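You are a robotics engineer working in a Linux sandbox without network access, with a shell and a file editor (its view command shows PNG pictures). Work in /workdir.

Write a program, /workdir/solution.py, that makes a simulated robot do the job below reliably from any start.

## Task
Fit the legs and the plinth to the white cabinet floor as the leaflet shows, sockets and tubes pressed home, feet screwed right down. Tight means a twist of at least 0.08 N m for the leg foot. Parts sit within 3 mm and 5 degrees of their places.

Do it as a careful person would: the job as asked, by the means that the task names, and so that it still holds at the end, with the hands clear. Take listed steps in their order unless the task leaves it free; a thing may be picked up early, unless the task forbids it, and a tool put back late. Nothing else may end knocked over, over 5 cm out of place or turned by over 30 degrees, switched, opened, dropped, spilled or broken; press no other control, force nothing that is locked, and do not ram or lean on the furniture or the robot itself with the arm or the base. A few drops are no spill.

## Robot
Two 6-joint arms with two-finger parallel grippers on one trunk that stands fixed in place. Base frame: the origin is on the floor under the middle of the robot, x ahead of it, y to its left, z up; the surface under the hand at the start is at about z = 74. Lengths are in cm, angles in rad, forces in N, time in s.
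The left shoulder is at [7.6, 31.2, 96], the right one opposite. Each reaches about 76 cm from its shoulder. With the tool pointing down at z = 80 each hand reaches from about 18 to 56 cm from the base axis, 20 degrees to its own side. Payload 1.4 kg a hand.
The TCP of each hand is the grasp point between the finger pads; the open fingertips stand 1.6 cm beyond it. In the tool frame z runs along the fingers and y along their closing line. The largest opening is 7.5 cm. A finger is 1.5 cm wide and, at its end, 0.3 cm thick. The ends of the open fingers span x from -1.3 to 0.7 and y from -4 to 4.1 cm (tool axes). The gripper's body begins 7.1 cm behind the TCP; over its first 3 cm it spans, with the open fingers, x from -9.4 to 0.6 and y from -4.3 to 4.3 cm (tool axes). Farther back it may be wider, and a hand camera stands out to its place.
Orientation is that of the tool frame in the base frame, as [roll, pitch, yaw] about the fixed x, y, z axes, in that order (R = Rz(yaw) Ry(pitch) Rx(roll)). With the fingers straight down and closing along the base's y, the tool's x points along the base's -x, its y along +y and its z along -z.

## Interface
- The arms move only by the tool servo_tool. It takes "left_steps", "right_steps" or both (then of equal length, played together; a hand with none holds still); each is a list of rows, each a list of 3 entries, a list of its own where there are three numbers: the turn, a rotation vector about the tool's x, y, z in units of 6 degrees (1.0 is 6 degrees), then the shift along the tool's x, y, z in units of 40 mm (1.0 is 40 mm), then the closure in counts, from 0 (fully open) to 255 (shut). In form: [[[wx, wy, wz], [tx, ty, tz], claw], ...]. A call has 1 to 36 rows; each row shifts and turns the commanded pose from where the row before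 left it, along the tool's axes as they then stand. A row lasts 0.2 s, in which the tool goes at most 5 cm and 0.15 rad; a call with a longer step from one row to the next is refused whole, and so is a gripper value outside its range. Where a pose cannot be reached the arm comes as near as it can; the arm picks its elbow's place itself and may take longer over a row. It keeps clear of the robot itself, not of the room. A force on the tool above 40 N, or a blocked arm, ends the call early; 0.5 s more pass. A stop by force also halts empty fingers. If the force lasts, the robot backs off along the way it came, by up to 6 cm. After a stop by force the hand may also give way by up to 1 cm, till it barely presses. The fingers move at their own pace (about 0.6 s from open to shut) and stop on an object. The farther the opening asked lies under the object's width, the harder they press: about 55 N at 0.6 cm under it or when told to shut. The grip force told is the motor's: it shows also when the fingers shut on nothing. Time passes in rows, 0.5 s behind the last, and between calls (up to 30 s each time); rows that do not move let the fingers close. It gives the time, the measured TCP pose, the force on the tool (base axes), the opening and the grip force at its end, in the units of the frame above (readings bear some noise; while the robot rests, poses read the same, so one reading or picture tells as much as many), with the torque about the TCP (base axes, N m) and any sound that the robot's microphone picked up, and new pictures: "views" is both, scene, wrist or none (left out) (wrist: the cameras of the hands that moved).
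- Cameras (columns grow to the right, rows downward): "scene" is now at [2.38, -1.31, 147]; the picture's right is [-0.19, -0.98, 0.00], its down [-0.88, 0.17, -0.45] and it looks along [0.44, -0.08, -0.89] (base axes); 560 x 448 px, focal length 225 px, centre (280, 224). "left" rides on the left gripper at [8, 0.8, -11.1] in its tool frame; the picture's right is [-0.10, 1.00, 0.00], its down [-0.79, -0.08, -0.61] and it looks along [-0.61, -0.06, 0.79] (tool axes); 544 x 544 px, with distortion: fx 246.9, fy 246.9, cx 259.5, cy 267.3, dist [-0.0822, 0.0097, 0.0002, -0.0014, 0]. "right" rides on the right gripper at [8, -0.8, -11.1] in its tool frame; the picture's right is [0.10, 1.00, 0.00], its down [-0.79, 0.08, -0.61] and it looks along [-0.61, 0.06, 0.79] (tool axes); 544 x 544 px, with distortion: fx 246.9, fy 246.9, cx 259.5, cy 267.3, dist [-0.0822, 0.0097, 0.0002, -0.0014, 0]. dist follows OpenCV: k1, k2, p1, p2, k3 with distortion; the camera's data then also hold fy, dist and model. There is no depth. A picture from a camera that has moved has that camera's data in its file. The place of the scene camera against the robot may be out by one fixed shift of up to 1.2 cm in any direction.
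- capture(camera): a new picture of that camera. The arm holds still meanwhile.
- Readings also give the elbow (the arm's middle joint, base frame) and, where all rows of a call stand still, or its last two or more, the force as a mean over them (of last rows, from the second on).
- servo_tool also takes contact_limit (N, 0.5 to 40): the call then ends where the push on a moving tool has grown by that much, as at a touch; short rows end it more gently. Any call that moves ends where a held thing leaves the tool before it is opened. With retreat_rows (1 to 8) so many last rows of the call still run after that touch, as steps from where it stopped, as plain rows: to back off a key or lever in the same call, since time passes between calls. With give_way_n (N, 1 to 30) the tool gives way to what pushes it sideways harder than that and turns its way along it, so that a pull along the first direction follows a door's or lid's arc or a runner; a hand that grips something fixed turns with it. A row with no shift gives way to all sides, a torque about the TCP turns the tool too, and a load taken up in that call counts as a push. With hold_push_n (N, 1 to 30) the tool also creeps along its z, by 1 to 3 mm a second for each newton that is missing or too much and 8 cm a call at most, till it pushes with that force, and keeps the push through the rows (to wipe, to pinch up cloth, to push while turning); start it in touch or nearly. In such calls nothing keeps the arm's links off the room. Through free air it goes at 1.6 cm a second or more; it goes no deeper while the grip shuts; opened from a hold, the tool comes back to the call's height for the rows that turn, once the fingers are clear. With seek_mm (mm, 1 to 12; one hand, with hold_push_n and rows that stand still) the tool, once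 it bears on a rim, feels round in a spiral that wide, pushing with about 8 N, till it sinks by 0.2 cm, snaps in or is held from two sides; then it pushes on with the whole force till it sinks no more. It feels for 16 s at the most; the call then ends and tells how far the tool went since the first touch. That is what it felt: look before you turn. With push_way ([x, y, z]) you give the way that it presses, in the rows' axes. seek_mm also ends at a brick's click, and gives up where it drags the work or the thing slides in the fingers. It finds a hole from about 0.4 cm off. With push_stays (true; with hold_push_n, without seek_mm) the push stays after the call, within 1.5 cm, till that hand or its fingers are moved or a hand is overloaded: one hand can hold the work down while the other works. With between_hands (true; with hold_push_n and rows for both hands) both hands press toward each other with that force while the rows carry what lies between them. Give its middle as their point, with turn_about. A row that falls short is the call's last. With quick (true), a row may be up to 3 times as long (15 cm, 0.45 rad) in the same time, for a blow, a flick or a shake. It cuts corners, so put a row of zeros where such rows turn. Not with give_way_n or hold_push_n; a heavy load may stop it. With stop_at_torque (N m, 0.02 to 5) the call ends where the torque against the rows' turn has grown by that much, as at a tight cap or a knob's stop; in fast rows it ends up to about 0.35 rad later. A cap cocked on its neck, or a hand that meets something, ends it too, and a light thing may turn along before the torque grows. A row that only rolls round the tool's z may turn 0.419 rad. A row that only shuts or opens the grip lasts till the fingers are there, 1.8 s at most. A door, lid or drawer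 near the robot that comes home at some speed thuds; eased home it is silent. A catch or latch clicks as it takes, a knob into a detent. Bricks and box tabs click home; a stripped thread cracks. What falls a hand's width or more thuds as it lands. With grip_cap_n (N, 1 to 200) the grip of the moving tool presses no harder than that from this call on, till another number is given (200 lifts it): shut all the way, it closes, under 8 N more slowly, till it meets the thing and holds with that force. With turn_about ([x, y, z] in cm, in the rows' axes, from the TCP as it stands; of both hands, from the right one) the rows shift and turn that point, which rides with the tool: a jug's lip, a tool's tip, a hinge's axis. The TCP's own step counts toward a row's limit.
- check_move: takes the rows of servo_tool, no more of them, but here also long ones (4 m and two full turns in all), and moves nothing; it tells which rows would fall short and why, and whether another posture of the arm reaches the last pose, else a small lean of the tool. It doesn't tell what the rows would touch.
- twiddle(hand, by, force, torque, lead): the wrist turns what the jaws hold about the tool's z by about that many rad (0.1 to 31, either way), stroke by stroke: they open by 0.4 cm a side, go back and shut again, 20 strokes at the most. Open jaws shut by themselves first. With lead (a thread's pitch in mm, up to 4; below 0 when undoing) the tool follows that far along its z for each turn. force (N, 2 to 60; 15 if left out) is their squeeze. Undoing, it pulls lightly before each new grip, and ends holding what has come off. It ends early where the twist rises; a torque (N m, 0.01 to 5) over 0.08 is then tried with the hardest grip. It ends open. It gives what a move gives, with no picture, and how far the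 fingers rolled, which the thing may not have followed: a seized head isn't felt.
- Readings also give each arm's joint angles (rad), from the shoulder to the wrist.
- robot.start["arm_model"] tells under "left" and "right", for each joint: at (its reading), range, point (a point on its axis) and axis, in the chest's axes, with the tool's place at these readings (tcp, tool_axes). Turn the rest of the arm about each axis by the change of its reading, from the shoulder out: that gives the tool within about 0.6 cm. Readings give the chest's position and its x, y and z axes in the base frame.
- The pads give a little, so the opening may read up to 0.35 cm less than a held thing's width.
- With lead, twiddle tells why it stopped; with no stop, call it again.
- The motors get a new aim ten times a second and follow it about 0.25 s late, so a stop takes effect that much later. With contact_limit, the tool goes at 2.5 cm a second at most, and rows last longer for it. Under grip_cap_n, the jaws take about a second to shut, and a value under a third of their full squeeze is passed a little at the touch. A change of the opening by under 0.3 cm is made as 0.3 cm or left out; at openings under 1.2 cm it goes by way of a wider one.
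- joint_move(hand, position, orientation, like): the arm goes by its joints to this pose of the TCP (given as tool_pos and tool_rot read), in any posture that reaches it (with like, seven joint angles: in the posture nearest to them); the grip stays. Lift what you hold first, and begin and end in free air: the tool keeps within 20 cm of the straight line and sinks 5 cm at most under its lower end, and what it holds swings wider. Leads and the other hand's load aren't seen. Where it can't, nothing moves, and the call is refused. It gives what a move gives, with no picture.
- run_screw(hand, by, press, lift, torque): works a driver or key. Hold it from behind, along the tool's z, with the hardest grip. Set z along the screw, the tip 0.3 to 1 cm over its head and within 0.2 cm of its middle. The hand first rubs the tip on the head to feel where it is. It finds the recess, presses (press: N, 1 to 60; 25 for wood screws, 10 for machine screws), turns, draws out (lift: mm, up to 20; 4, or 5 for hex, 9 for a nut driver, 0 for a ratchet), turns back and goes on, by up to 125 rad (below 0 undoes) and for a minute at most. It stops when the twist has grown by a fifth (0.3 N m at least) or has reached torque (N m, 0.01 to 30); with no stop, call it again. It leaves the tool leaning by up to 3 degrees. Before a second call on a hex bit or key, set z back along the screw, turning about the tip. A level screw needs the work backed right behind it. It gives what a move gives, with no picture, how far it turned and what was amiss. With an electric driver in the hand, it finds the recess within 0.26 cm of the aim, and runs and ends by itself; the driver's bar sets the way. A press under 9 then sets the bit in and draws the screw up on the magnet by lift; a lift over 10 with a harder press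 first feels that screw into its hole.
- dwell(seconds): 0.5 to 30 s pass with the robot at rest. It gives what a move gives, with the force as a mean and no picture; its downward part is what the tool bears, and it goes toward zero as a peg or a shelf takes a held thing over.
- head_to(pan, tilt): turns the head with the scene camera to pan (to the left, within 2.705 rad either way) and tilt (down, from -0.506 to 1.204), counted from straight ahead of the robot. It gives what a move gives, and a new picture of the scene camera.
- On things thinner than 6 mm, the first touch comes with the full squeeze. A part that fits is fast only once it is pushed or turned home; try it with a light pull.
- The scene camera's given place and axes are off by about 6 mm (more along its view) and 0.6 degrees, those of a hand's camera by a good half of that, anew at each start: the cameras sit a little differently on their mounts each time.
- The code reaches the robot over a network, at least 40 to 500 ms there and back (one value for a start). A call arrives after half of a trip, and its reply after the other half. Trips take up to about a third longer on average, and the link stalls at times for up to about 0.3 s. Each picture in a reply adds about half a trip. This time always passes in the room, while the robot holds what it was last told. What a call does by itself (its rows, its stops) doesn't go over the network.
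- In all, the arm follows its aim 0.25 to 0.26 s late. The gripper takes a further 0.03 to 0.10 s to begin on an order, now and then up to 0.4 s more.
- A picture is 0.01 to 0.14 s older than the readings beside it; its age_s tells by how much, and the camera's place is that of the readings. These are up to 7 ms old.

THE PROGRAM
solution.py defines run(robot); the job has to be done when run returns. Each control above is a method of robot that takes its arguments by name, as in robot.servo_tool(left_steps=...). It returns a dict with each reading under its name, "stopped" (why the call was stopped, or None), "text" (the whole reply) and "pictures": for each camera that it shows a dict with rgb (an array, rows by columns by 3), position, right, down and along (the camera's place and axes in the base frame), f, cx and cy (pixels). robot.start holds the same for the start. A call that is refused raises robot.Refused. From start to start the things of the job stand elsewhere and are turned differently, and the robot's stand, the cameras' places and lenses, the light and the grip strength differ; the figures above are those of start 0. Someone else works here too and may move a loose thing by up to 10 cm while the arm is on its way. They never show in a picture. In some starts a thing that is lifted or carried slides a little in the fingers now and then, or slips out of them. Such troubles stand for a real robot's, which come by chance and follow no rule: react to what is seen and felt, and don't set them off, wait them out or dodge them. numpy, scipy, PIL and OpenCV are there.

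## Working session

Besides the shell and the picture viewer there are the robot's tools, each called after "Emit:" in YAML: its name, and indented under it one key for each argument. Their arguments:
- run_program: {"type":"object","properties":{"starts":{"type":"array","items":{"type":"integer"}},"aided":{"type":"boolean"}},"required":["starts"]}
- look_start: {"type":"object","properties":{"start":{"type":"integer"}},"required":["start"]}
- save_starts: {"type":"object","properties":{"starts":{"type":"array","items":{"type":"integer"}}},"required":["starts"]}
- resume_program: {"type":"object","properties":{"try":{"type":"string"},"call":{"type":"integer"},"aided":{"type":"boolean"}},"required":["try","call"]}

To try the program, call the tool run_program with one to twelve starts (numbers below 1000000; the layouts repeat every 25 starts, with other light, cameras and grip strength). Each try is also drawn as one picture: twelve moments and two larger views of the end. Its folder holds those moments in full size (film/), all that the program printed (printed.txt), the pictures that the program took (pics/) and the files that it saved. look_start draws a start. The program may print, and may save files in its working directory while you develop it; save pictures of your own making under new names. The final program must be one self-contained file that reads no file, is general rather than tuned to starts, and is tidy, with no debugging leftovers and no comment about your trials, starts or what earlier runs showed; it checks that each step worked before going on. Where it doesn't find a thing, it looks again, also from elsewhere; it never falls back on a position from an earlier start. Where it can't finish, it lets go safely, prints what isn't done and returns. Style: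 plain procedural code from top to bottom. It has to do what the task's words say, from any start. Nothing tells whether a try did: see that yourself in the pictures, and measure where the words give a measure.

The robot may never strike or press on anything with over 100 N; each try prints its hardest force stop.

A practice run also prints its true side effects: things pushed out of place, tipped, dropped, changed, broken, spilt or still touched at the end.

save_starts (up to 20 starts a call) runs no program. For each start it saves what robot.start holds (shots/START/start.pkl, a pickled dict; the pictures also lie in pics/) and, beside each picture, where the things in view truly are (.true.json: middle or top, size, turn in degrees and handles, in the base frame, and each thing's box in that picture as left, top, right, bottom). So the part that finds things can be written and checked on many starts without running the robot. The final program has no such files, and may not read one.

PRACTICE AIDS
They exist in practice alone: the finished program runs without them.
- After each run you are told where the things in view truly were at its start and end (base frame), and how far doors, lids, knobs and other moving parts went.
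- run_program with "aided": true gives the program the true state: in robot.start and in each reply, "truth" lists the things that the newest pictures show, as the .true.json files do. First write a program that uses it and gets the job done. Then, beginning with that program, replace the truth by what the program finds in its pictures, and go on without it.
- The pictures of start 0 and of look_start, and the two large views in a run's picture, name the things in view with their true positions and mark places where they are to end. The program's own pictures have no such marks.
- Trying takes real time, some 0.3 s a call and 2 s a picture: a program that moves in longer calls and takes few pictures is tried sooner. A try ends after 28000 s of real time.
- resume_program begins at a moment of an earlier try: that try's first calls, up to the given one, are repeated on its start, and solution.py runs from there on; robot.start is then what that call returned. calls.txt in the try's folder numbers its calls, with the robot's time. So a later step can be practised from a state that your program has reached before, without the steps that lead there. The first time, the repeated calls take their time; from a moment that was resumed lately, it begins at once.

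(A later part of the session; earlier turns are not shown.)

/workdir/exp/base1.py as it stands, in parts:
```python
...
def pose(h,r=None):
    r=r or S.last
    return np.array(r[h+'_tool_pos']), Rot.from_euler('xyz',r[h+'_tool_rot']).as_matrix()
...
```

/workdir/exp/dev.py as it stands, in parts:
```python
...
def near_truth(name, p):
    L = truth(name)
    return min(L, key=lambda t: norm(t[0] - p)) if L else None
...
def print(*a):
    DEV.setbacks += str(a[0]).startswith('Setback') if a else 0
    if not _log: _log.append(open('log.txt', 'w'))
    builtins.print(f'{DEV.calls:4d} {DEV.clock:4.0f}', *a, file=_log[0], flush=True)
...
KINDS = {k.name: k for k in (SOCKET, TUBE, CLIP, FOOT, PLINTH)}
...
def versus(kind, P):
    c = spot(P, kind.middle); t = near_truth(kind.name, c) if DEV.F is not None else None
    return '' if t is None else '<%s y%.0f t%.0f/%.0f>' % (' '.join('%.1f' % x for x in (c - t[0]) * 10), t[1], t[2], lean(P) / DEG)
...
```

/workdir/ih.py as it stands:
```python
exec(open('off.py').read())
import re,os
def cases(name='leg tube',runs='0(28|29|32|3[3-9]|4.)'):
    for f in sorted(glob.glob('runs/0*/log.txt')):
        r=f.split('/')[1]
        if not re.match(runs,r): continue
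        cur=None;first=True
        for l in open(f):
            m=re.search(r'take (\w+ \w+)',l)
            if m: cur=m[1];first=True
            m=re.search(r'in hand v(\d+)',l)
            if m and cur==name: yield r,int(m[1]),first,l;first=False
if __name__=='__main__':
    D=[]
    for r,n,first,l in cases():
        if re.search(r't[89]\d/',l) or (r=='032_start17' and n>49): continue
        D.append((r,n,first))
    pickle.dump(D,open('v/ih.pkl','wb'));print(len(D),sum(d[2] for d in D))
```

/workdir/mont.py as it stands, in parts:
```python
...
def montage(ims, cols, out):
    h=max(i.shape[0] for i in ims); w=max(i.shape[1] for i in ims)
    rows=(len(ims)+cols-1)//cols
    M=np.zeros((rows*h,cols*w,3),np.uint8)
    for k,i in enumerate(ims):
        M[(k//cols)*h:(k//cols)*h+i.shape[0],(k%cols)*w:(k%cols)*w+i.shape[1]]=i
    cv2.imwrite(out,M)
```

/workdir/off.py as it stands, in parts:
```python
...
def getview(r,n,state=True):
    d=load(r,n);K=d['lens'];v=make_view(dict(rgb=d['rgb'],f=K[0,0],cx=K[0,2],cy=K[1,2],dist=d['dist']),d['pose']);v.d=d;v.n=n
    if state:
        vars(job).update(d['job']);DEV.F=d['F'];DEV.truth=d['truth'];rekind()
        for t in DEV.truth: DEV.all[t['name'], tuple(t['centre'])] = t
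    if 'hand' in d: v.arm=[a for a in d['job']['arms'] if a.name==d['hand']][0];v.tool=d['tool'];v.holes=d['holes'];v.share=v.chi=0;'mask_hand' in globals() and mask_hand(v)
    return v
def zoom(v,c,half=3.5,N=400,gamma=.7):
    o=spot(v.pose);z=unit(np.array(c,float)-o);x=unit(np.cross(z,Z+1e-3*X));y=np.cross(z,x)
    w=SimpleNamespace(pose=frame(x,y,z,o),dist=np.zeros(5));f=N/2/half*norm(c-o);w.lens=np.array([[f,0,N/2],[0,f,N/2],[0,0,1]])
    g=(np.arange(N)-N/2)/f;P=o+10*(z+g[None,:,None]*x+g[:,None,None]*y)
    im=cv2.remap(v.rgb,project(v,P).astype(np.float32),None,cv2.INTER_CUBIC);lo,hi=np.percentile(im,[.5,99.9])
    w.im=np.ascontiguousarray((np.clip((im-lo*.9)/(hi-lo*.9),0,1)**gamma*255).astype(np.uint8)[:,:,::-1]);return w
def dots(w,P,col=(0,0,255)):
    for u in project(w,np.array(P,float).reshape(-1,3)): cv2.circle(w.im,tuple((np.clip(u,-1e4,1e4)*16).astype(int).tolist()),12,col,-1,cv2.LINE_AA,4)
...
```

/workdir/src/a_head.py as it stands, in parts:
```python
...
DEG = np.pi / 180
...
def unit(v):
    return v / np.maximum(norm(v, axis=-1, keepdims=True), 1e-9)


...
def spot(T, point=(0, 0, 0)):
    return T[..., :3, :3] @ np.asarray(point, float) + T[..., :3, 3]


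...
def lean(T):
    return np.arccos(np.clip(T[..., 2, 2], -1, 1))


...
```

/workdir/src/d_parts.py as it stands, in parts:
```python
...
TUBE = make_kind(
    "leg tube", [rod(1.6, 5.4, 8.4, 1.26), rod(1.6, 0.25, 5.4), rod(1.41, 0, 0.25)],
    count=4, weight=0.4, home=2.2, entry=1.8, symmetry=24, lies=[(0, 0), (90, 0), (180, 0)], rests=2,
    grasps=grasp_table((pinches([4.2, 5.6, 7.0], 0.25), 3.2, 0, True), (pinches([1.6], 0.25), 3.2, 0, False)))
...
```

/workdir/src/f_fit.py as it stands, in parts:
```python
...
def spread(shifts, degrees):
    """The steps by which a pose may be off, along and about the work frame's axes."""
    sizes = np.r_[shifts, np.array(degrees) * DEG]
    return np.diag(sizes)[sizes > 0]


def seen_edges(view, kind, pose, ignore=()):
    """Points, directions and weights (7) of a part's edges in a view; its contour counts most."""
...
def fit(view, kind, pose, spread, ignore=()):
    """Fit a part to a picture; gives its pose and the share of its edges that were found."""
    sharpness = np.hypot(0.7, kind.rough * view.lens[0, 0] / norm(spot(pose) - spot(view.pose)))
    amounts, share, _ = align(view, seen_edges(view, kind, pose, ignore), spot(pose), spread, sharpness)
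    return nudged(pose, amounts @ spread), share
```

View /workdir/v/a.png

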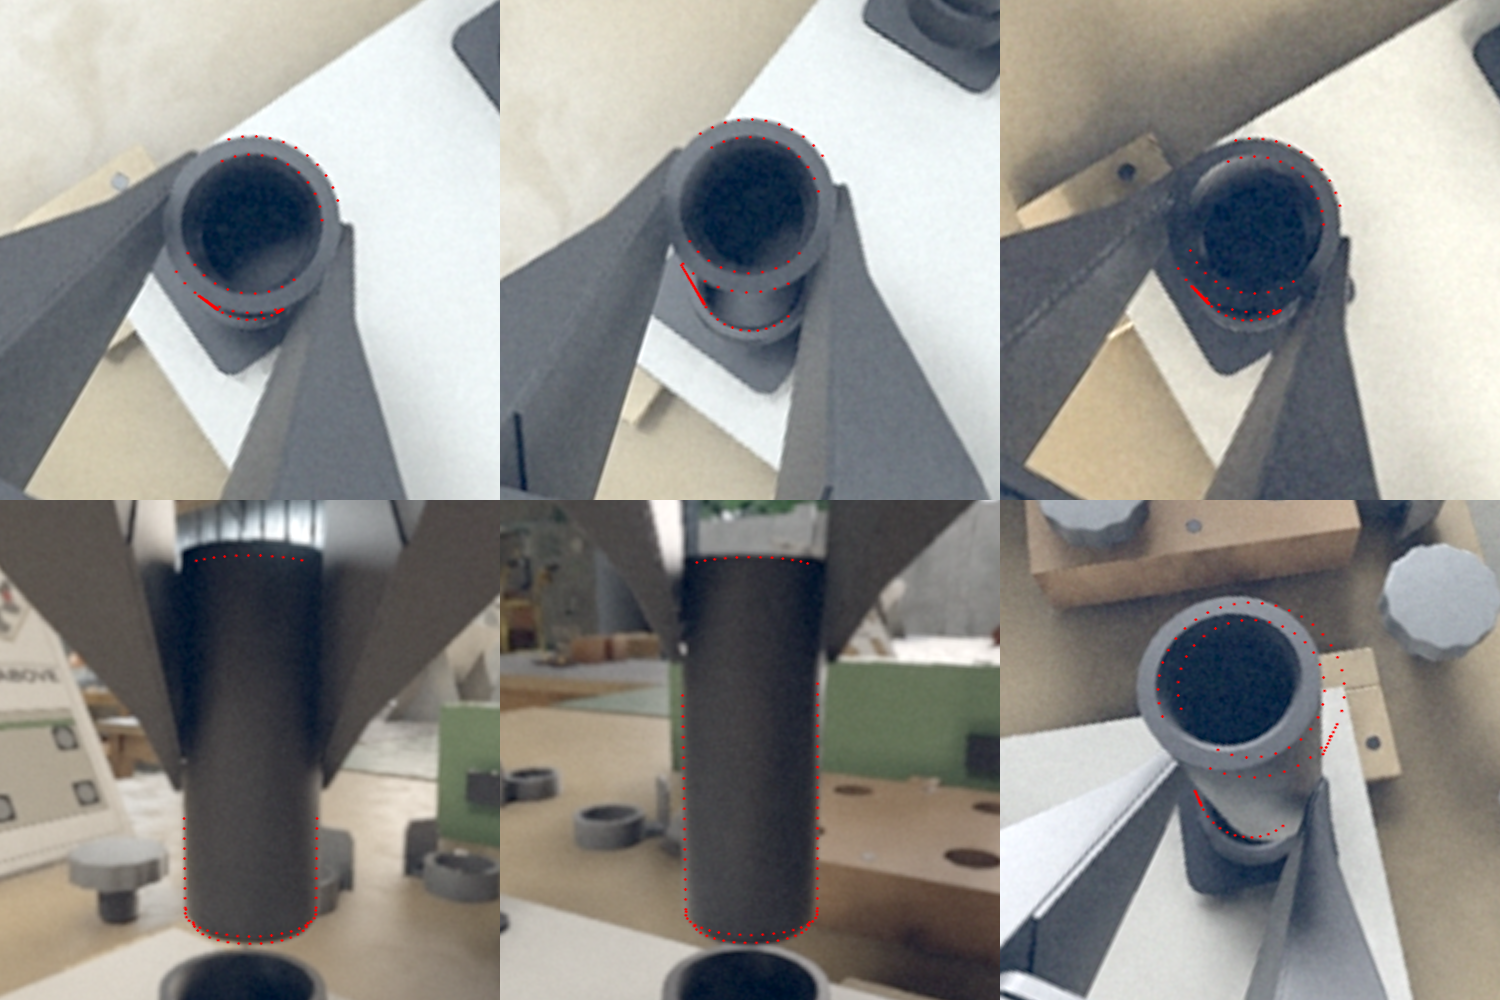

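```bash
cd /workdir && cp -r src src_bak10 && grep -c "heard: pop" runs/0{28,29,32}*/log.txt | grep -v ":0"; grep -h "heard:" runs/0{28,29,32}*/log.txt | cut -c10- | sort | uniq -c; cat > ih4.py <<'E'
exec(open('ih.py').read().split("if __name__")[0])
# first looks only: shares and errors of the hypotheses
name=sys.argv[1];kind=KINDS[name];R=[]
for r,n,first,l in cases(name):
    if not first or (r=='032_start17' and n>49): continue
    v=getview(r,n);arm=v.arm;pose=v.tool@arm.grip
    t=near_truth(name,spot(pose,kind.middle))
    if t is None or norm(t[0]-spot(pose,kind.middle))>3: continue
    M=v.tool[:3,1];M=np.array([unit(np.cross(M,pose[:3,2])),M,pose[:3,2]])
    e=lambda P:np.r_[M@(spot(P,kind.middle)-t[0])*10,lean(P)/DEG]
    axes=np.kron(np.eye(2),v.tool[:3,:3].T);own=np.kron(np.eye(2),pose[:3,:3].T)
    H=[fit(v,kind,pose,np.r_[spread([.1,.1,.1],[0,0,0]),spread([0,0,0],[0,0,3])@own],[arm.load]),
       fit(v,kind,pose,np.r_[spread([.08,.06,.08],[0,.5,0])@axes,spread([0,0,.3],[0,0,3])@own],[arm.load]),
       fit(v,kind,pose,np.r_[spread([.35,.06,.35],[1,6,0])@axes,spread([0,0,0],[0,0,6])@own],[arm.load])]
    R.append([np.r_[e(P),s] for P,s in H])
    if abs(e(H[1][0])[:3]).max()>1.6 or H[2][1]>H[1][1]+.06 or abs(e(H[1][0])[3]-t[2])>2: print(r[1:3],r[9:],n,'prior',e(pose).round(1),'t',t[2],*['%.2f %s'%(s,e(P).round(1)) for P,s in H[1:]])
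R=np.array(R);print(len(R),'rms\n',np.sqrt((R**2).mean(0))[:,[0,1,2,4]])
E
python3 ih4.py 'leg tube'
```

```text
runs/028_start20/log.txt:2
runs/032_start17/log.txt:1
      3        heard: pop
28 0 48 prior [-0.7  1.1  0.5 90.5] t 91 0.74 [-0.1  1.7 -0.3 90.3] 0.74 [-0.1  1.5 -0.2 90.2]
28 0 50 prior [-0.1  0.1 -0.   0.5] t 0 0.81 [ 0.   0.4 -1.2  0.4] 0.91 [ 0.   0.2 -1.3  0.1]
28 0 55 prior [ 0.5  0.1 -1.5 90.5] t 91 0.81 [ 0.3  0.3  1.7 90.6] 0.83 [ 0.3  0.2  1.7 90.6]
28 1 40 prior [-1.1  0.2 -1.4  0.3] t 0 0.85 [-1.1 -0.  -1.7  0.3] 0.86 [-1.1 -0.1 -1.8  0.3]
28 1 43 prior [0.9 0.7 0.5 0.4] t 0 0.78 [ 0.5  0.8 -2.   0.4] 0.81 [ 0.5  0.7 -2.   0.2]
28 1 50 prior [-0.1 -1.5  0.2  1.8] t 1 0.65 [ 0.8 -0.6  0.1  1.7] 0.75 [ 1.2 -0.9 -0.   1. ]
28 12 32 prior [ 2.3 -0.4  2.   0.4] t 1 0.70 [ 1.2 -0.3 -1.2  0.5] 0.80 [ 1.1 -0.3 -1.6  1. ]
28 12 35 prior [ 0.1 -1.1  0.5  0.6] t 1 0.66 [ 0.4 -1.   1.1  0.7] 0.76 [ 0.5 -0.9  1.3  1.2]
28 12 50 prior [-0.2 -1.1 -1.  89.9] t 90 0.71 [ 0.5 -0.6 -0.1 89.9] 0.84 [ 0.8 -0.6  0.3 89.7]
28 12 52 prior [-0.7  1.5  0.2  0.7] t 1 0.70 [-0.6  1.8  0.3  0.8] 0.71 [-0.9  1.9  0.3  1.6]
28 16 43 prior [ 1.1  0.1  0.7 89.7] t 89 0.75 [ 0.6  0.5 -0.4 89.7] 0.84 [-1.5  0.2 -1.3 89. ]
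28 16 45 prior [ 1.3  0.1 -0.1  0.1] t 2 0.70 [ 2.9  0.1 -1.   0.1] 0.76 [ 2.3  0.1 -1.1  2.9]
28 16 50 prior [ 0.5  1.7 -0.4  0.5] t 0 0.77 [ 0.3  1.7 -1.   0.4] 0.77 [ 0.3  1.7 -1.   0.4]
28 18 34 prior [-0.5 -0.2 -0.5 89.9] t 90 0.63 [ 0.6  0.   0.4 90.1] 0.75 [ 3.4 -0.4  1.8 90.1]
28 18 36 prior [ 2.3 -0.1  3.   0.5] t 1 0.65 [0.9 0.3 2.2 0.8] 0.88 [-0.3  0.5 -1.6  1. ]
28 18 42 prior [ 0.7  0.2 -0.1 89.9] t 90 0.72 [ 1.  -0.4  1.3 89.9] 0.78 [ 1.5 -0.4  1.8 89.5]
28 20 37 prior [0.5 1.  0.4 0.4] t 1 0.66 [0.7 1.4 0.6 0.5] 0.82 [0.7 1.2 0.4 1. ]
28 20 40 prior [ 0.2 -0.2 -0.3  0.3] t 1 0.73 [ 0.1 -0.1 -0.8  0.3] 0.83 [ 0.1 -0.2 -0.7  0.8]
28 20 43 prior [ 0.1 -0.5  2.5 90.3] t 91 0.67 [ 0.1 -0.2  2.1 90.7] 0.68 [ 0.1 -0.1  1.9 90.8]
28 3 41 prior [ 0.3 -0.4  0.5  0.4] t 1 0.78 [ 0.5  0.  -0.4  0.4] 0.89 [ 0.6 -0.2 -0.3  0.6]
29 10 35 prior [-0.  -0.4 -2.1  0.5] t 1 0.85 [ 0.2 -0.7 -1.2  0.5] 0.93 [ 0.2 -0.4 -1.2  0.9]
29 10 42 prior [ 0.4 -0.   0.6  0.4] t 1 0.73 [ 1.1 -0.5  0.3  0.6] 0.84 [ 1.6 -0.7  0.1  1.6]
29 13 36 prior [2.  0.3 1.8 0.4] t 1 0.82 [ 0.1  0.7 -0.1  0.3] 0.92 [-0.1  0.6 -0.2  0.8]
29 13 39 prior [-2.1  0.1  0.6  0.8] t 1 0.53 [-0.6  0.6  0.2  0.9] 0.60 [-2.3  0.7  0.6  4.4]
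29 13 42 prior [-1.  -0.7 -0.2 90.6] t 91 0.58 [ 0.1  0.2  0.3 91.1] 0.76 [ 4.8 -0.2  2.2 93.6]
29 19 46 prior [-2.9  0.1  5.3  0.2] t 2 0.58 [-0.4 -0.2  0.8  0.4] 0.87 [ 1.2 -0.3 -0.7  1. ]
29 19 51 prior [1.6 0.1 0.3 0.5] t 1 0.77 [ 0.5  0.4 -1.   0.6] 0.85 [ 0.4  0.3 -1.5  1. ]
29 2 41 prior [ 0.5  1.  -2.2  0.7] t 1 0.78 [-0.2  1.3 -1.6  0.6] 0.85 [-0.3  1.1 -1.6  1.1]
29 2 44 prior [ 0.1 -0.1 -0.6 90. ] t 90 0.58 [ 0.3 -0.3 -0.  90.1] 0.80 [ 0.5 -0.5  0.2 90.1]
29 22 41 prior [ 0.9 -0.7  0.6  0.5] t 1 0.75 [ 0.8 -0.4  0.4  0.6] 0.85 [ 0.2 -0.3 -1.   1.3]
29 22 47 prior [-1.  -0.4  4.8  0.4] t 3 0.43 [-2.   0.3  2.2  0.8] 0.63 [ 2.4 -0.8 -0.9  1.1]
29 22 52 prior [-0.4 -6.3 -2.7 89.6] t 90 0.42 [ 0.5 -7.2  2.3 90.1] 0.47 [-5.7 -7.3 -0.9 81.5]
29 24 33 prior [-3.2  0.4  1.3  0.1] t 0 0.56 [-1.9 -0.2  0.8  0.4] 0.59 [-0.8 -0.4  0.6  0.3]
29 24 41 prior [-0.1 -0.1 -2.   0.9] t 1 0.54 [ 0.2 -1.  -4.3  0.8] 0.57 [ 2.   0.4 -0.6  1.4]
29 24 44 prior [-0.5 -0.3 -1.5 89.9] t 90 0.79 [ 0.5 -0.4  0.1 90.3] 0.86 [ 0.6 -0.4  0.3 90.2]
29 24 46 prior [-2.  -0.4  0.1  0.4] t 0 0.74 [ 0.  -0.7  0.2  0.4] 0.81 [ 0.4 -0.9  0.1  0.1]
29 4 33 prior [ 0.2  0.4 -0.5  0.5] t 0 0.64 [ 1.1  0.1 -0.5  0.6] 0.78 [ 5.5  0.1 -2.5  1.2]
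29 7 33 prior [ 1.9 -1.1  0.1 90.2] t 90 0.64 [ 1.1 -1.4  3.3 89.7] 0.67 [ 1.  -1.3  3.  89.5]
29 7 35 prior [ 0.5 -0.7  0.6  0.5] t 1 0.69 [ 1.  -0.9  2.2  0.5] 0.69 [ 0.9 -0.8  2.4  0.8]
29 7 38 prior [ 0.3  2.1 -0.1 89.8] t 90 0.81 [ 0.5  2.   0.4 90.1] 0.81 [ 0.3  2.  -0.1 90.3]
29 7 56 prior [ 1.2 -0.4 -2.9 90.2] t 90 0.73 [ 1.5 -0.6  2.8 90.6] 0.74 [ 1.6 -0.6  2.8 90.7]
32 11 41 prior [-0.  -0.6 -2.3  0.3] t 7 0.32 [-0.4 -1.3 -5.7  0.4] 0.34 [ 0.7 -1.3 -1.5  0.7]
32 15 50 prior [ 0.3 -0.7  0.3 89.7] t 90 0.68 [ 0.6 -0.5  0.6 89.7] 0.80 [ 1.  -0.4  1.4 89.4]
32 17 49 prior [-0.1  0.4  3.7  0.6] t 1 0.48 [ 1.6  0.9 -0.2  0.3] 0.58 [ 6.5  0.7 -1.7  7.7]
32 19 40 prior [-1.7  0.1  4.6  0.4] t 1 0.77 [-0.5 -0.5  0.5  0.4] 0.84 [-0.  -0.4  0.4  1.1]
32 19 43 prior [-0.5  0.6  1.1 90.1] t 90 0.71 [ 0.1  0.2  3.2 90. ] 0.72 [ 0.1  0.2  3.5 89.8]
32 21 40 prior [-0.3  0.5 -0.7 90.3] t 91 0.71 [ 0.4  0.1 -0.3 90.5] 0.78 [ 1.   0.   0.2 90.2]
32 21 42 prior [ 0.1 -0.7  3.1  0.5] t 2 0.76 [-0.4 -0.7 -0.1  0.6] 0.84 [-0.5 -0.4 -0.1  1.1]
32 23 39 prior [ 0.4  0.5 -0.5 90. ] t 90 0.64 [ 0.7  0.4  1.9 90.3] 0.75 [ 0.3 -0.2  1.4 90. ]
32 23 44 prior [ 0.9  0.3  1.4 90.5] t 90 0.61 [ 0.1  0.9  2.  90.1] 0.76 [ 0.3  0.9  2.9 90. ]
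32 5 48 prior [-0.  -0.8 -0.2 90. ] t 90 0.79 [ 0.3 -1.1  0.1 90.2] 0.87 [ 0.3 -1.1  0.1 90.3]
32 5 53 prior [-0.4  0.7  1.9 90. ] t 90 0.70 [-0.1  1.   1.6 90.1] 0.80 [ 0.2  1.   2.  89.9]
32 8 38 prior [ 0.5 -0.3  0.9  0.7] t 2 0.75 [-0.5  0.1 -0.9  0.8] 0.89 [-0.7 -0.1 -1.1  1.3]
32 8 43 prior [ 2.2 -1.4  1.   0.5] t 2 0.70 [ 0.4 -0.9 -1.   0.7] 0.85 [ 0.2 -0.9 -1.1  1.2]
145 rms
 [[0.76 0.94 1.14 0.75]
 [0.67 0.9  1.13 0.77]
 [1.35 0.9  1.09 0.81]]
```

```bash
cd /workdir && sed -n 1,112p src/d_parts.py | grep -n "def rod" -A8; grep -n "def make_kind" -A32 src/d_parts.py; grep -n "def outline" -A22 src/d_parts.py; cat > /tmp/q.py <<'E'
exec(open('off.py').read())
ims=[]
for a in '029_4:33 032_17:49 029_22:47 028_16:45 029_13:42 029_24:33'.split():
    r,n=a.split(':');r=r.replace('_','_start')
    v=getview(r,int(n));arm=v.arm;pose=v.tool@arm.grip
    axes=np.kron(np.eye(2),v.tool[:3,:3].T);own=np.kron(np.eye(2),pose[:3,:3].T)
    P,s=fit(v,TUBE,pose,np.r_[spread([.1,.06,.1],[.7,.7,0])@axes,spread([0,0,.3],[0,0,0])@own],[arm.load]);print(s,versus(TUBE,P))
    w=zoom(v,spot(P,TUBE.middle),5.3,N=550);dots(w,seen_edges(v,TUBE,P,[arm.load])[::2,:3]);ims.append(w.im)
montage(ims,3,'v/a.png')
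E
python3 /tmp/q.py 2>&1 || (cp /tmp/q.py q.py; python3 q.py)
```

```text
4:def rod(radius, bottom, top, bore=0.0, x=0.0, y=0.0):
5-    return [x, y, (bottom + top) / 2, radius, radius, (top - bottom) / 2, radius, bore]
6-
7-
8-def box(xs, ys, zs, corner=0.0):
9-    spans = np.array([xs, ys, zs], float)
10-    return [*spans.mean(1), *abs(spans[:, 1] - spans[:, 0]) / 2, corner, 0.0]
11-
12-
92:def make_kind(name, pieces, gap=0.25, rough=0.0, berth=1.3, **facts):
93-    """gap: the spacing of the points along its edges; rough: how far its true edges stray from them."""
94-    shape = np.array(pieces, float)
95-    low, high = (shape[:, :3] - shape[:, 3:6]).min(0), (shape[:, :3] + shape[:, 3:6]).max(0)
96-    return Record(name=name, shape=shape, gap=gap, rough=rough, berth=berth, edges=sharp_edges(shape, gap), low=low, high=high,
97-                  middle=(low + high) / 2, size=norm(high - low) / 2, height=high[2], **facts)
98-
99-
100-# ---------------------------------------------------------------- the parts and the bench
101-
102-TABLE_HEIGHT = 74.0
103-FLOOR_TOP = 1.8
104-FLOOR_HALF = np.array([13.0, 15.0])
105-LEGS = np.array([[5.2, -10.5, 0], [5.2, 10.5, 0], [-8.5, -10.5, 0], [-8.5, 10.5, 0]])
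106-PEGS = [(x, y) for x in (-2.1, 2.1) for y in (-2.1, 2.1)]
107-HOLES = np.array([leg + [x, y, FLOOR_TOP] for leg in LEGS for x, y in PEGS])
108-HOLE_RADIUS = 0.4
109-PITCH = 0.3
110-
111-
112-def pinches(heights, depth, sides=24):
113-    """Tool poses that pinch a part across its axis, from so many sides and at all slants."""
114-    height, around, slant = (a.ravel() for a in np.meshgrid(heights, np.arange(sides) / sides, np.arange(72) * 5))
115-    return (shift(np.outer(height, Z)) @ turn(Z, around * 2 * np.pi) @ turn(Y, slant * DEG)
116-            @ shift([0.1 + 0.4 * depth, 0, depth - 0.85]))
117-
118-
119-def edge_grips():
120-    """Tool poses that take the plinth by its upper edge."""
121-    along, slant, height = (a.ravel() for a in np.meshgrid(np.arange(-6, 7), np.arange(-50, 51, 5), [7.5, 8.5]))
122-    poses = shift(np.outer(along, Y) + np.outer(height, Z) + 0.8 * X) @ turn(X, slant * DEG)
123-    return [(poses @ turn(Z, side * 90 * DEG) @ DOWN, 1.6, (along / 2) ** 2 + height - 7.5, True) for side in (-1, 1)]
124-
70:def outline(kind, eye):
71-    """The edges and contours of a part that an eye sees, in the part's own frame."""
72-    edges = [kind.edges]
73-    for x, y, z, a, _, h, corner, _ in kind.shape:
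74-        away = np.hypot(eye[0] - x, eye[1] - y)
75-        if corner == a < away:
76-            levels = ticks(z - h, z + h, kind.gap)
77-            for angle in np.arctan2(eye[1] - y, eye[0] - x) + np.array([-1, 1]) * np.arccos(a / away):
78-                edges.append([x + a * np.cos(angle), y + a * np.sin(angle), 0, 0, 0, 1]
79-                             + np.outer(levels, [0, 0, 1, 0, 0, 0]))
80-    edges = np.vstack(edges)
81-    return edges[~blocked(kind.shape, edges[:, :3], eye)]
82-
83-
84-def rims(prism, bore=False):
85-    """Points round the lower and the upper rim of a prism, or of its bore."""
86-    angles = ticks(0, 2 * np.pi, np.pi / 8)
87-    ways = np.c_[np.cos(angles), np.sin(angles), 0 * angles]
88-    rim = prism[7] * ways if bore else np.sign(ways) * (prism[3:6] - prism[6]) + prism[6] * ways
89-    return prism[:3] + np.array([rim - prism[5] * Z, rim + prism[5] * Z])
90-
91-
92-def make_kind(name, pieces, gap=0.25, rough=0.0, berth=1.3, **facts):
0.6522520140561778 <1.6 -1.3 -0.9 y-123 t0/1>
0.5286913533899841 <1.1 -1.0 -0.2 y130 t1/1>
0.42182188446987834 <-0.6 0.3 1.6 y133 t3/1>
0.7097698996624215 <2.2 -2.0 -1.1 y128 t2/0>
0.6214177483782555 <0.5 -0.1 -0.7 y-9 t91/92>
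0.5676841942934387 <-1.3 0.9 0.7 y137 t0/1>
```

View /workdir/v/a.png

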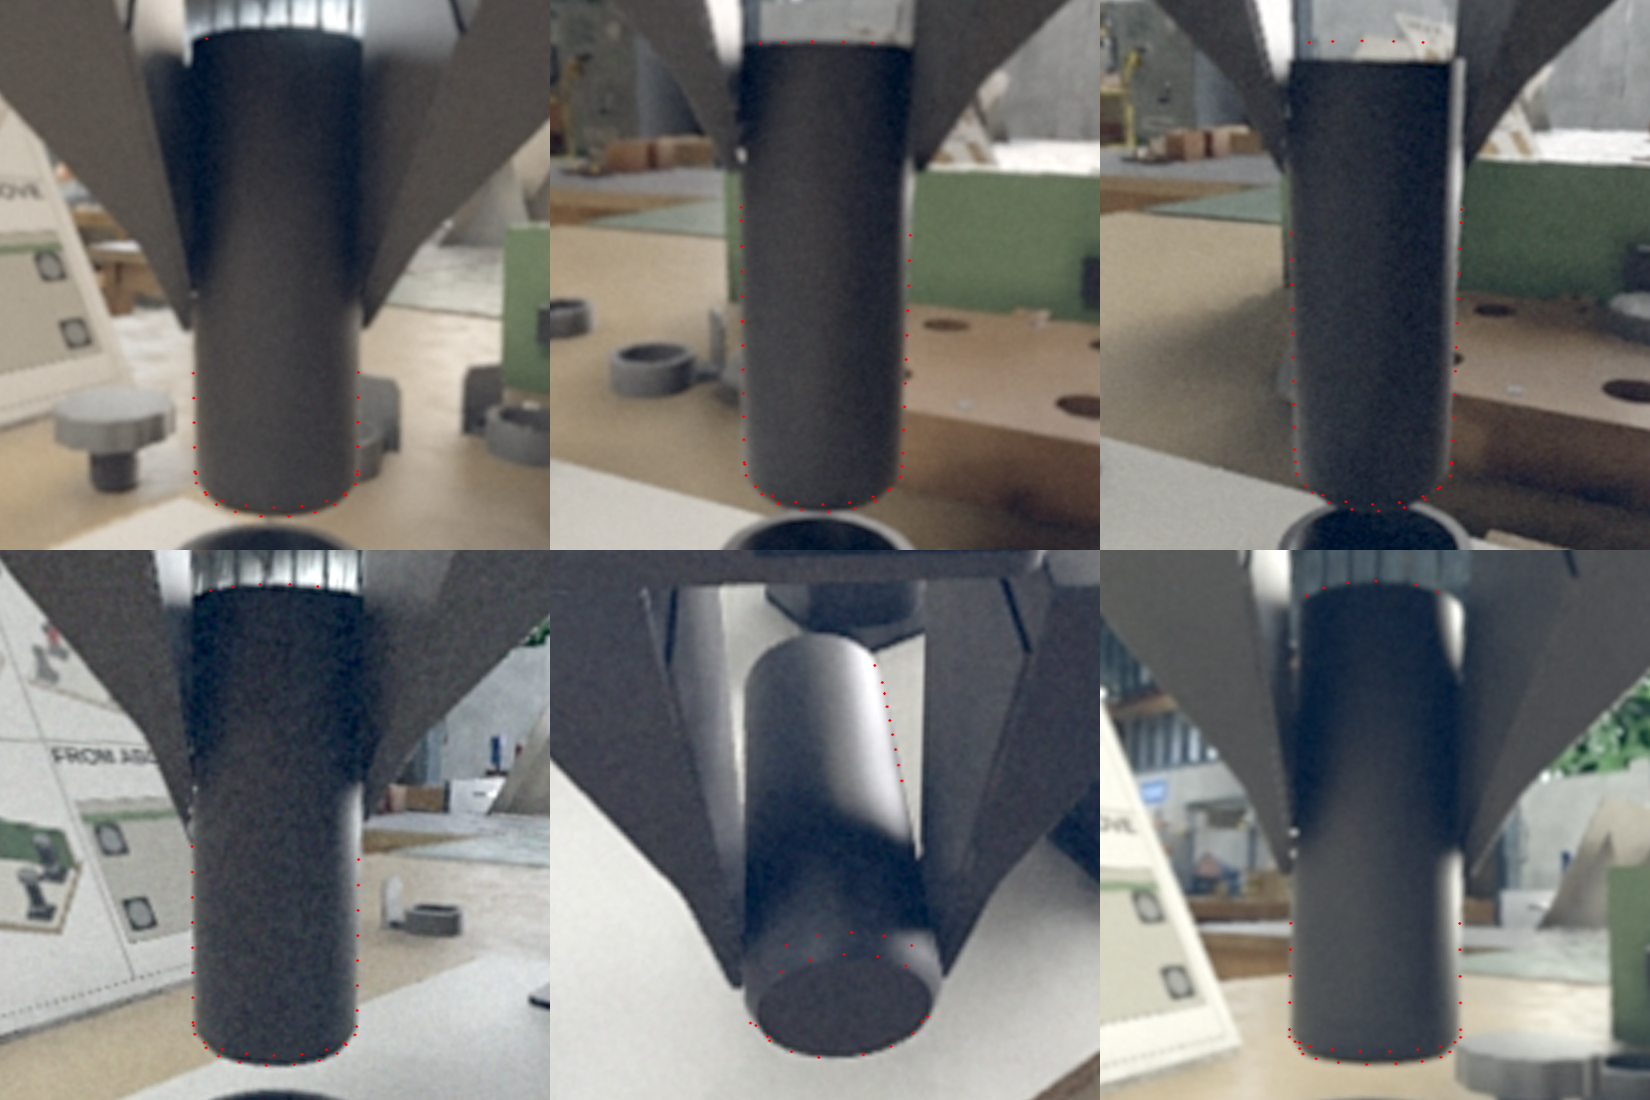

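```bash
cd /workdir && cat > ih4.py <<'E'
exec(open('ih.py').read().split("if __name")[0])
name=sys.argv[1];kind=KINDS[name];R={}
for r,n,first,l in cases(name):
    if not first or (r=='032_start17' and n>49): continue
    v=getview(r,n);arm=v.arm;pose=v.tool@arm.grip
    t=near_truth(name,spot(pose,kind.middle))
    if t is None or norm(t[0]-spot(pose,kind.middle))>3 or t[2]>45: continue
    M=v.tool[:3,1];M=np.array([unit(np.cross(M,pose[:3,2])),M,pose[:3,2]])
    e=lambda P:np.r_[M@(spot(P,kind.middle)-t[0])*10,lean(P)/DEG]
    axes=np.kron(np.eye(2),v.tool[:3,:3].T);own=np.kron(np.eye(2),pose[:3,:3].T)
    for rough in map(float,sys.argv[2:]):
        kind.rough=rough
        H=[fit(v,kind,pose,np.r_[spread([.1,.1,.1],[0,0,0]),spread([0,0,0],[0,0,3])@own],[arm.load]),
           fit(v,kind,pose,np.r_[spread([.09,.06,.09],[.7,.5,.7])@axes,spread([0,0,.035*kind.height],[0,0,3])@own],[arm.load]),
           fit(v,kind,pose,np.r_[spread([.35,.06,.35],[2,6,2])@axes,spread([0,0,0],[0,0,6])@own],[arm.load])]
        R.setdefault(rough,[]).append([np.r_[e(P),s] for P,s in H])
    if abs(e(H[1][0])[:3]).max()>1.8 or H[2][1]>H[1][1]+.08 or abs(e(H[1][0])[3]-t[2])>2: print(r[1:3],r[9:],n,'prior',e(pose).round(1),'t',t[2],*['%.2f %s'%(s,e(P).round(1)) for P,s in H[1:]])
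for k,r in R.items(): r=np.array(r);print(k,len(r),'rms',*np.sqrt((r**2).mean(0))[:,[0,1,2,4]],(r[:,2,4]>r[:,1,4]+.08).sum())
E
python3 ih4.py 'leg tube' 0 0.06 0.04 > v/o1.txt & (python3 ih4.py 'leg socket' 0;python3 ih4.py 'plinth clip' 0; python3 ih4.py 'leg foot' 0.06) ; wait; cat v/o1.txt
```

```text
28 0 26 prior [ 0.9 -0.2 -0.   0.2] t 0 0.74 [ 2.1  0.  -0.7  0.4] 0.75 [ 2.1  0.  -0.7  0.7]
28 1 34 prior [ 0.5  0.1 -1.1  0.3] t 0 0.71 [ 1.3  0.2 -2.   0.2] 0.73 [ 1.4  0.2 -2.1  0.3]
28 16 20 prior [0.6 0.3 0.  0.2] t 0 0.73 [ 1.8  0.6 -0.5  0.4] 0.74 [ 2.   0.6 -0.7  0.5]
28 16 34 prior [0.3 0.4 5.1 0.6] t 2 0.35 [-0.1  0.5  4.3  0.6] 0.73 [ 1.2  0.2 -1.3  0.3]
28 9 22 prior [-0.6 -0.1  5.8  0.8] t 1 0.48 [-0.5 -0.2  4.6  1.6] 0.67 [ 0.9 -0.  -0.4  0.7]
29 2 26 prior [ 0.9 -0.3 -0.3  0. ] t 0 0.70 [ 1.9 -0.5 -0.8  0.4] 0.71 [ 2.  -0.5 -1.   0.6]
0.0 100 rms [1.1  0.36 1.07 0.74] [1.   0.35 1.   0.75] [1.11 0.35 0.96 0.76] 2
28 0 63 prior [ 2.3  0.1 -0.3  0.3] t 0 0.75 [ 2.3  0.1 -0.4  0.9] 0.78 [ 0.7  0.  -0.3  1.5]
28 1 55 prior [-2.1 -0.4  1.5  0.7] t 1 0.64 [ 0.4 -0.2 -0.2  0.4] 0.72 [ 3.5 -0.3 -3.5  1.5]
28 16 84 prior [-1.8 -0.1  1.2  1.1] t 1 0.58 [-0.1  0.1  0.   0.6] 0.75 [ 2.3  0.2 -1.3  1.6]
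29 22 69 prior [-2.9 -0.1 -0.1  0.1] t 0 0.74 [-1.9 -0.3  0.6  0.2] 0.76 [-1.1 -0.3  0.2  0.1]
32 19 133 prior [ 0.3 -0.2  0.2  0.4] t 0 0.68 [ 2.2  0.  -0.5  0.3] 0.73 [ 3.1  0.2 -0.9  1. ]
32 8 56 prior [0.6 0.5 0.3 0.6] t 0 0.83 [ 2.1  0.5 -1.2  0.2] 0.85 [ 2.6  0.6 -1.5  0.2]
0.0 59 rms [0.89 0.57 0.5  0.67] [0.87 0.55 0.52 0.69] [1.25 0.61 0.86 0.7 ] 2
28 0 82 prior [-2.1  0.5  0.1  0.2] t 1 0.82 [-2.   0.2  0.7  0.1] 0.83 [-2.1  0.2  0.7  0.4]
28 0 113 prior [-2.5  0.4  0.7  0.4] t 1 0.82 [-2.5  0.4  0.1  0.4] 0.83 [-3.4  0.2  0.2  0.6]
28 1 63 prior [-1.3  0.1  0.8  0.2] t 1 0.77 [-0.6 -0.1  2.   0.3] 0.77 [-0.9 -0.1  2.5  1.2]
28 12 91 prior [0.7 1.1 0.5 0.1] t 1 0.66 [0.8 1.5 2.7 0.7] 0.75 [1.5 1.5 1.5 4.1]
28 16 157 prior [ 0.8  0.  -0.6  0.1] t 3 0.65 [0.  0.  0.7 0.1] 0.69 [-0.2 -0.2  1.8  0.8]
28 18 117 prior [-4.2 -0.6  2.   0.3] t 1 0.84 [-4.1 -0.6  0.9  0.2] 0.85 [-3.9 -0.6  0.8  0.2]
28 20 98 prior [ 0.6  2.4 -1.8  0.3] t 9 0.73 [ 0.1  2.  -0.6  0.2] 0.74 [-0.3  2.1  0.9  1. ]
28 20 111 prior [-1.6  1.   1.   0.3] t 1 0.79 [-1.9  0.6  0.5  0.5] 0.79 [-2.6  0.5  0.7  0.7]
29 13 90 prior [ 0.1  1.8 -0.8  1. ] t 6 0.75 [ 0.4  1.8 -0.2  1. ] 0.77 [0.5 1.8 0.1 0.6]
29 2 108 prior [0.6 0.8 0.9 0.3] t 3 0.74 [0.6 0.8 0.4 0.3] 0.75 [0.3 0.8 0.6 2.9]
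29 22 113 prior [-0.5 -0.  -0.2  0.5] t 1 0.74 [-0.4 -0.3 -0.4  0.2] 0.82 [-3.  -0.1  0.3  1.1]
32 11 113 prior [ 0.5  0.3 -0.5  0.4] t 3 0.73 [1.4 0.1 0.7 0.5] 0.75 [1.4 0.1 1.  2.1]
32 15 62 prior [ 2.3 -0.1 -1.6  0.2] t 1 0.76 [ 1.7 -0.1 -1.9  0.3] 0.78 [ 0.7 -0.2 -0.7  2.1]
32 19 143 prior [-1.6 -0.3 -0.9  0.4] t 0 0.66 [-2.  -0.4 -0.4  0.5] 0.69 [-3.7 -0.4  0.4  1.2]
32 21 77 prior [-2.6 -0.5  1.1  0.3] t 1 0.81 [-2.2 -0.6  1.   0.5] 0.86 [-2.6 -0.7  1.1  1.5]
32 6 95 prior [-1.4 -1.  -3.8  0.3] t 16 0.48 [-2.4 -1.1 -5.   0.4] 0.75 [ 7.1 -1.4 -3.3 13.6]
0.06 84 rms [1.05 0.67 0.82 0.75] [1.03 0.65 0.87 0.76] [1.75 0.67 0.85 0.78] 3
28 12 52 prior [-0.7  1.5  0.2  0.7] t 1 0.76 [-0.8  1.9  0.3  1. ] 0.73 [-1.3  2.1  0.3  2.4]
28 16 45 prior [ 1.3  0.1 -0.1  0.1] t 2 0.77 [ 2.8  0.2 -1.   0. ] 0.80 [ 2.6  0.3 -1.1  2. ]
29 19 46 prior [-2.9  0.1  5.3  0.2] t 2 0.70 [-0.8 -0.2  1.   0.4] 0.90 [ 1.1 -0.3 -0.7  1.1]
29 22 47 prior [-1.  -0.4  4.8  0.4] t 3 0.53 [-0.5 -0.5  1.5  0.7] 0.67 [ 0.3  1.4 -0.1  4. ]
29 24 33 prior [-3.2  0.4  1.3  0.1] t 0 0.65 [-2.1 -0.4  0.8  0.5] 0.72 [-1.3 -0.9  0.8  1.3]
29 24 41 prior [-0.1 -0.1 -2.   0.9] t 1 0.59 [ 0.2 -1.  -4.3  0.8] 0.52 [-4.4 -1.  -2.9  6.5]
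29 4 33 prior [ 0.2  0.4 -0.5  0.5] t 0 0.70 [ 1.2  0.3 -0.6  0.6] 0.81 [ 3.8  0.1 -2.2  1. ]
29 7 35 prior [ 0.5 -0.7  0.6  0.5] t 1 0.72 [ 1.  -0.8  2.   0.7] 0.73 [ 0.8 -0.8  2.   0.8]
32 11 41 prior [-0.  -0.6 -2.3  0.3] t 7 0.41 [ 0.4 -1.4 -1.2  0.6] 0.76 [ 0.4 -3.3 -1.6  3.5]
0.0 103 rms [0.78 0.69 1.21 0.76] [0.68 0.65 0.79 0.81] [1.12 0.8  1.15 0.82] 6
0.06 103 rms [0.72 0.67 1.29 0.82] [0.67 0.64 0.89 0.85] [1.08 0.79 0.92 0.86] 4
0.04 103 rms [0.73 0.68 1.27 0.79] [0.66 0.65 0.88 0.83] [1.11 0.79 0.97 0.85] 4
```

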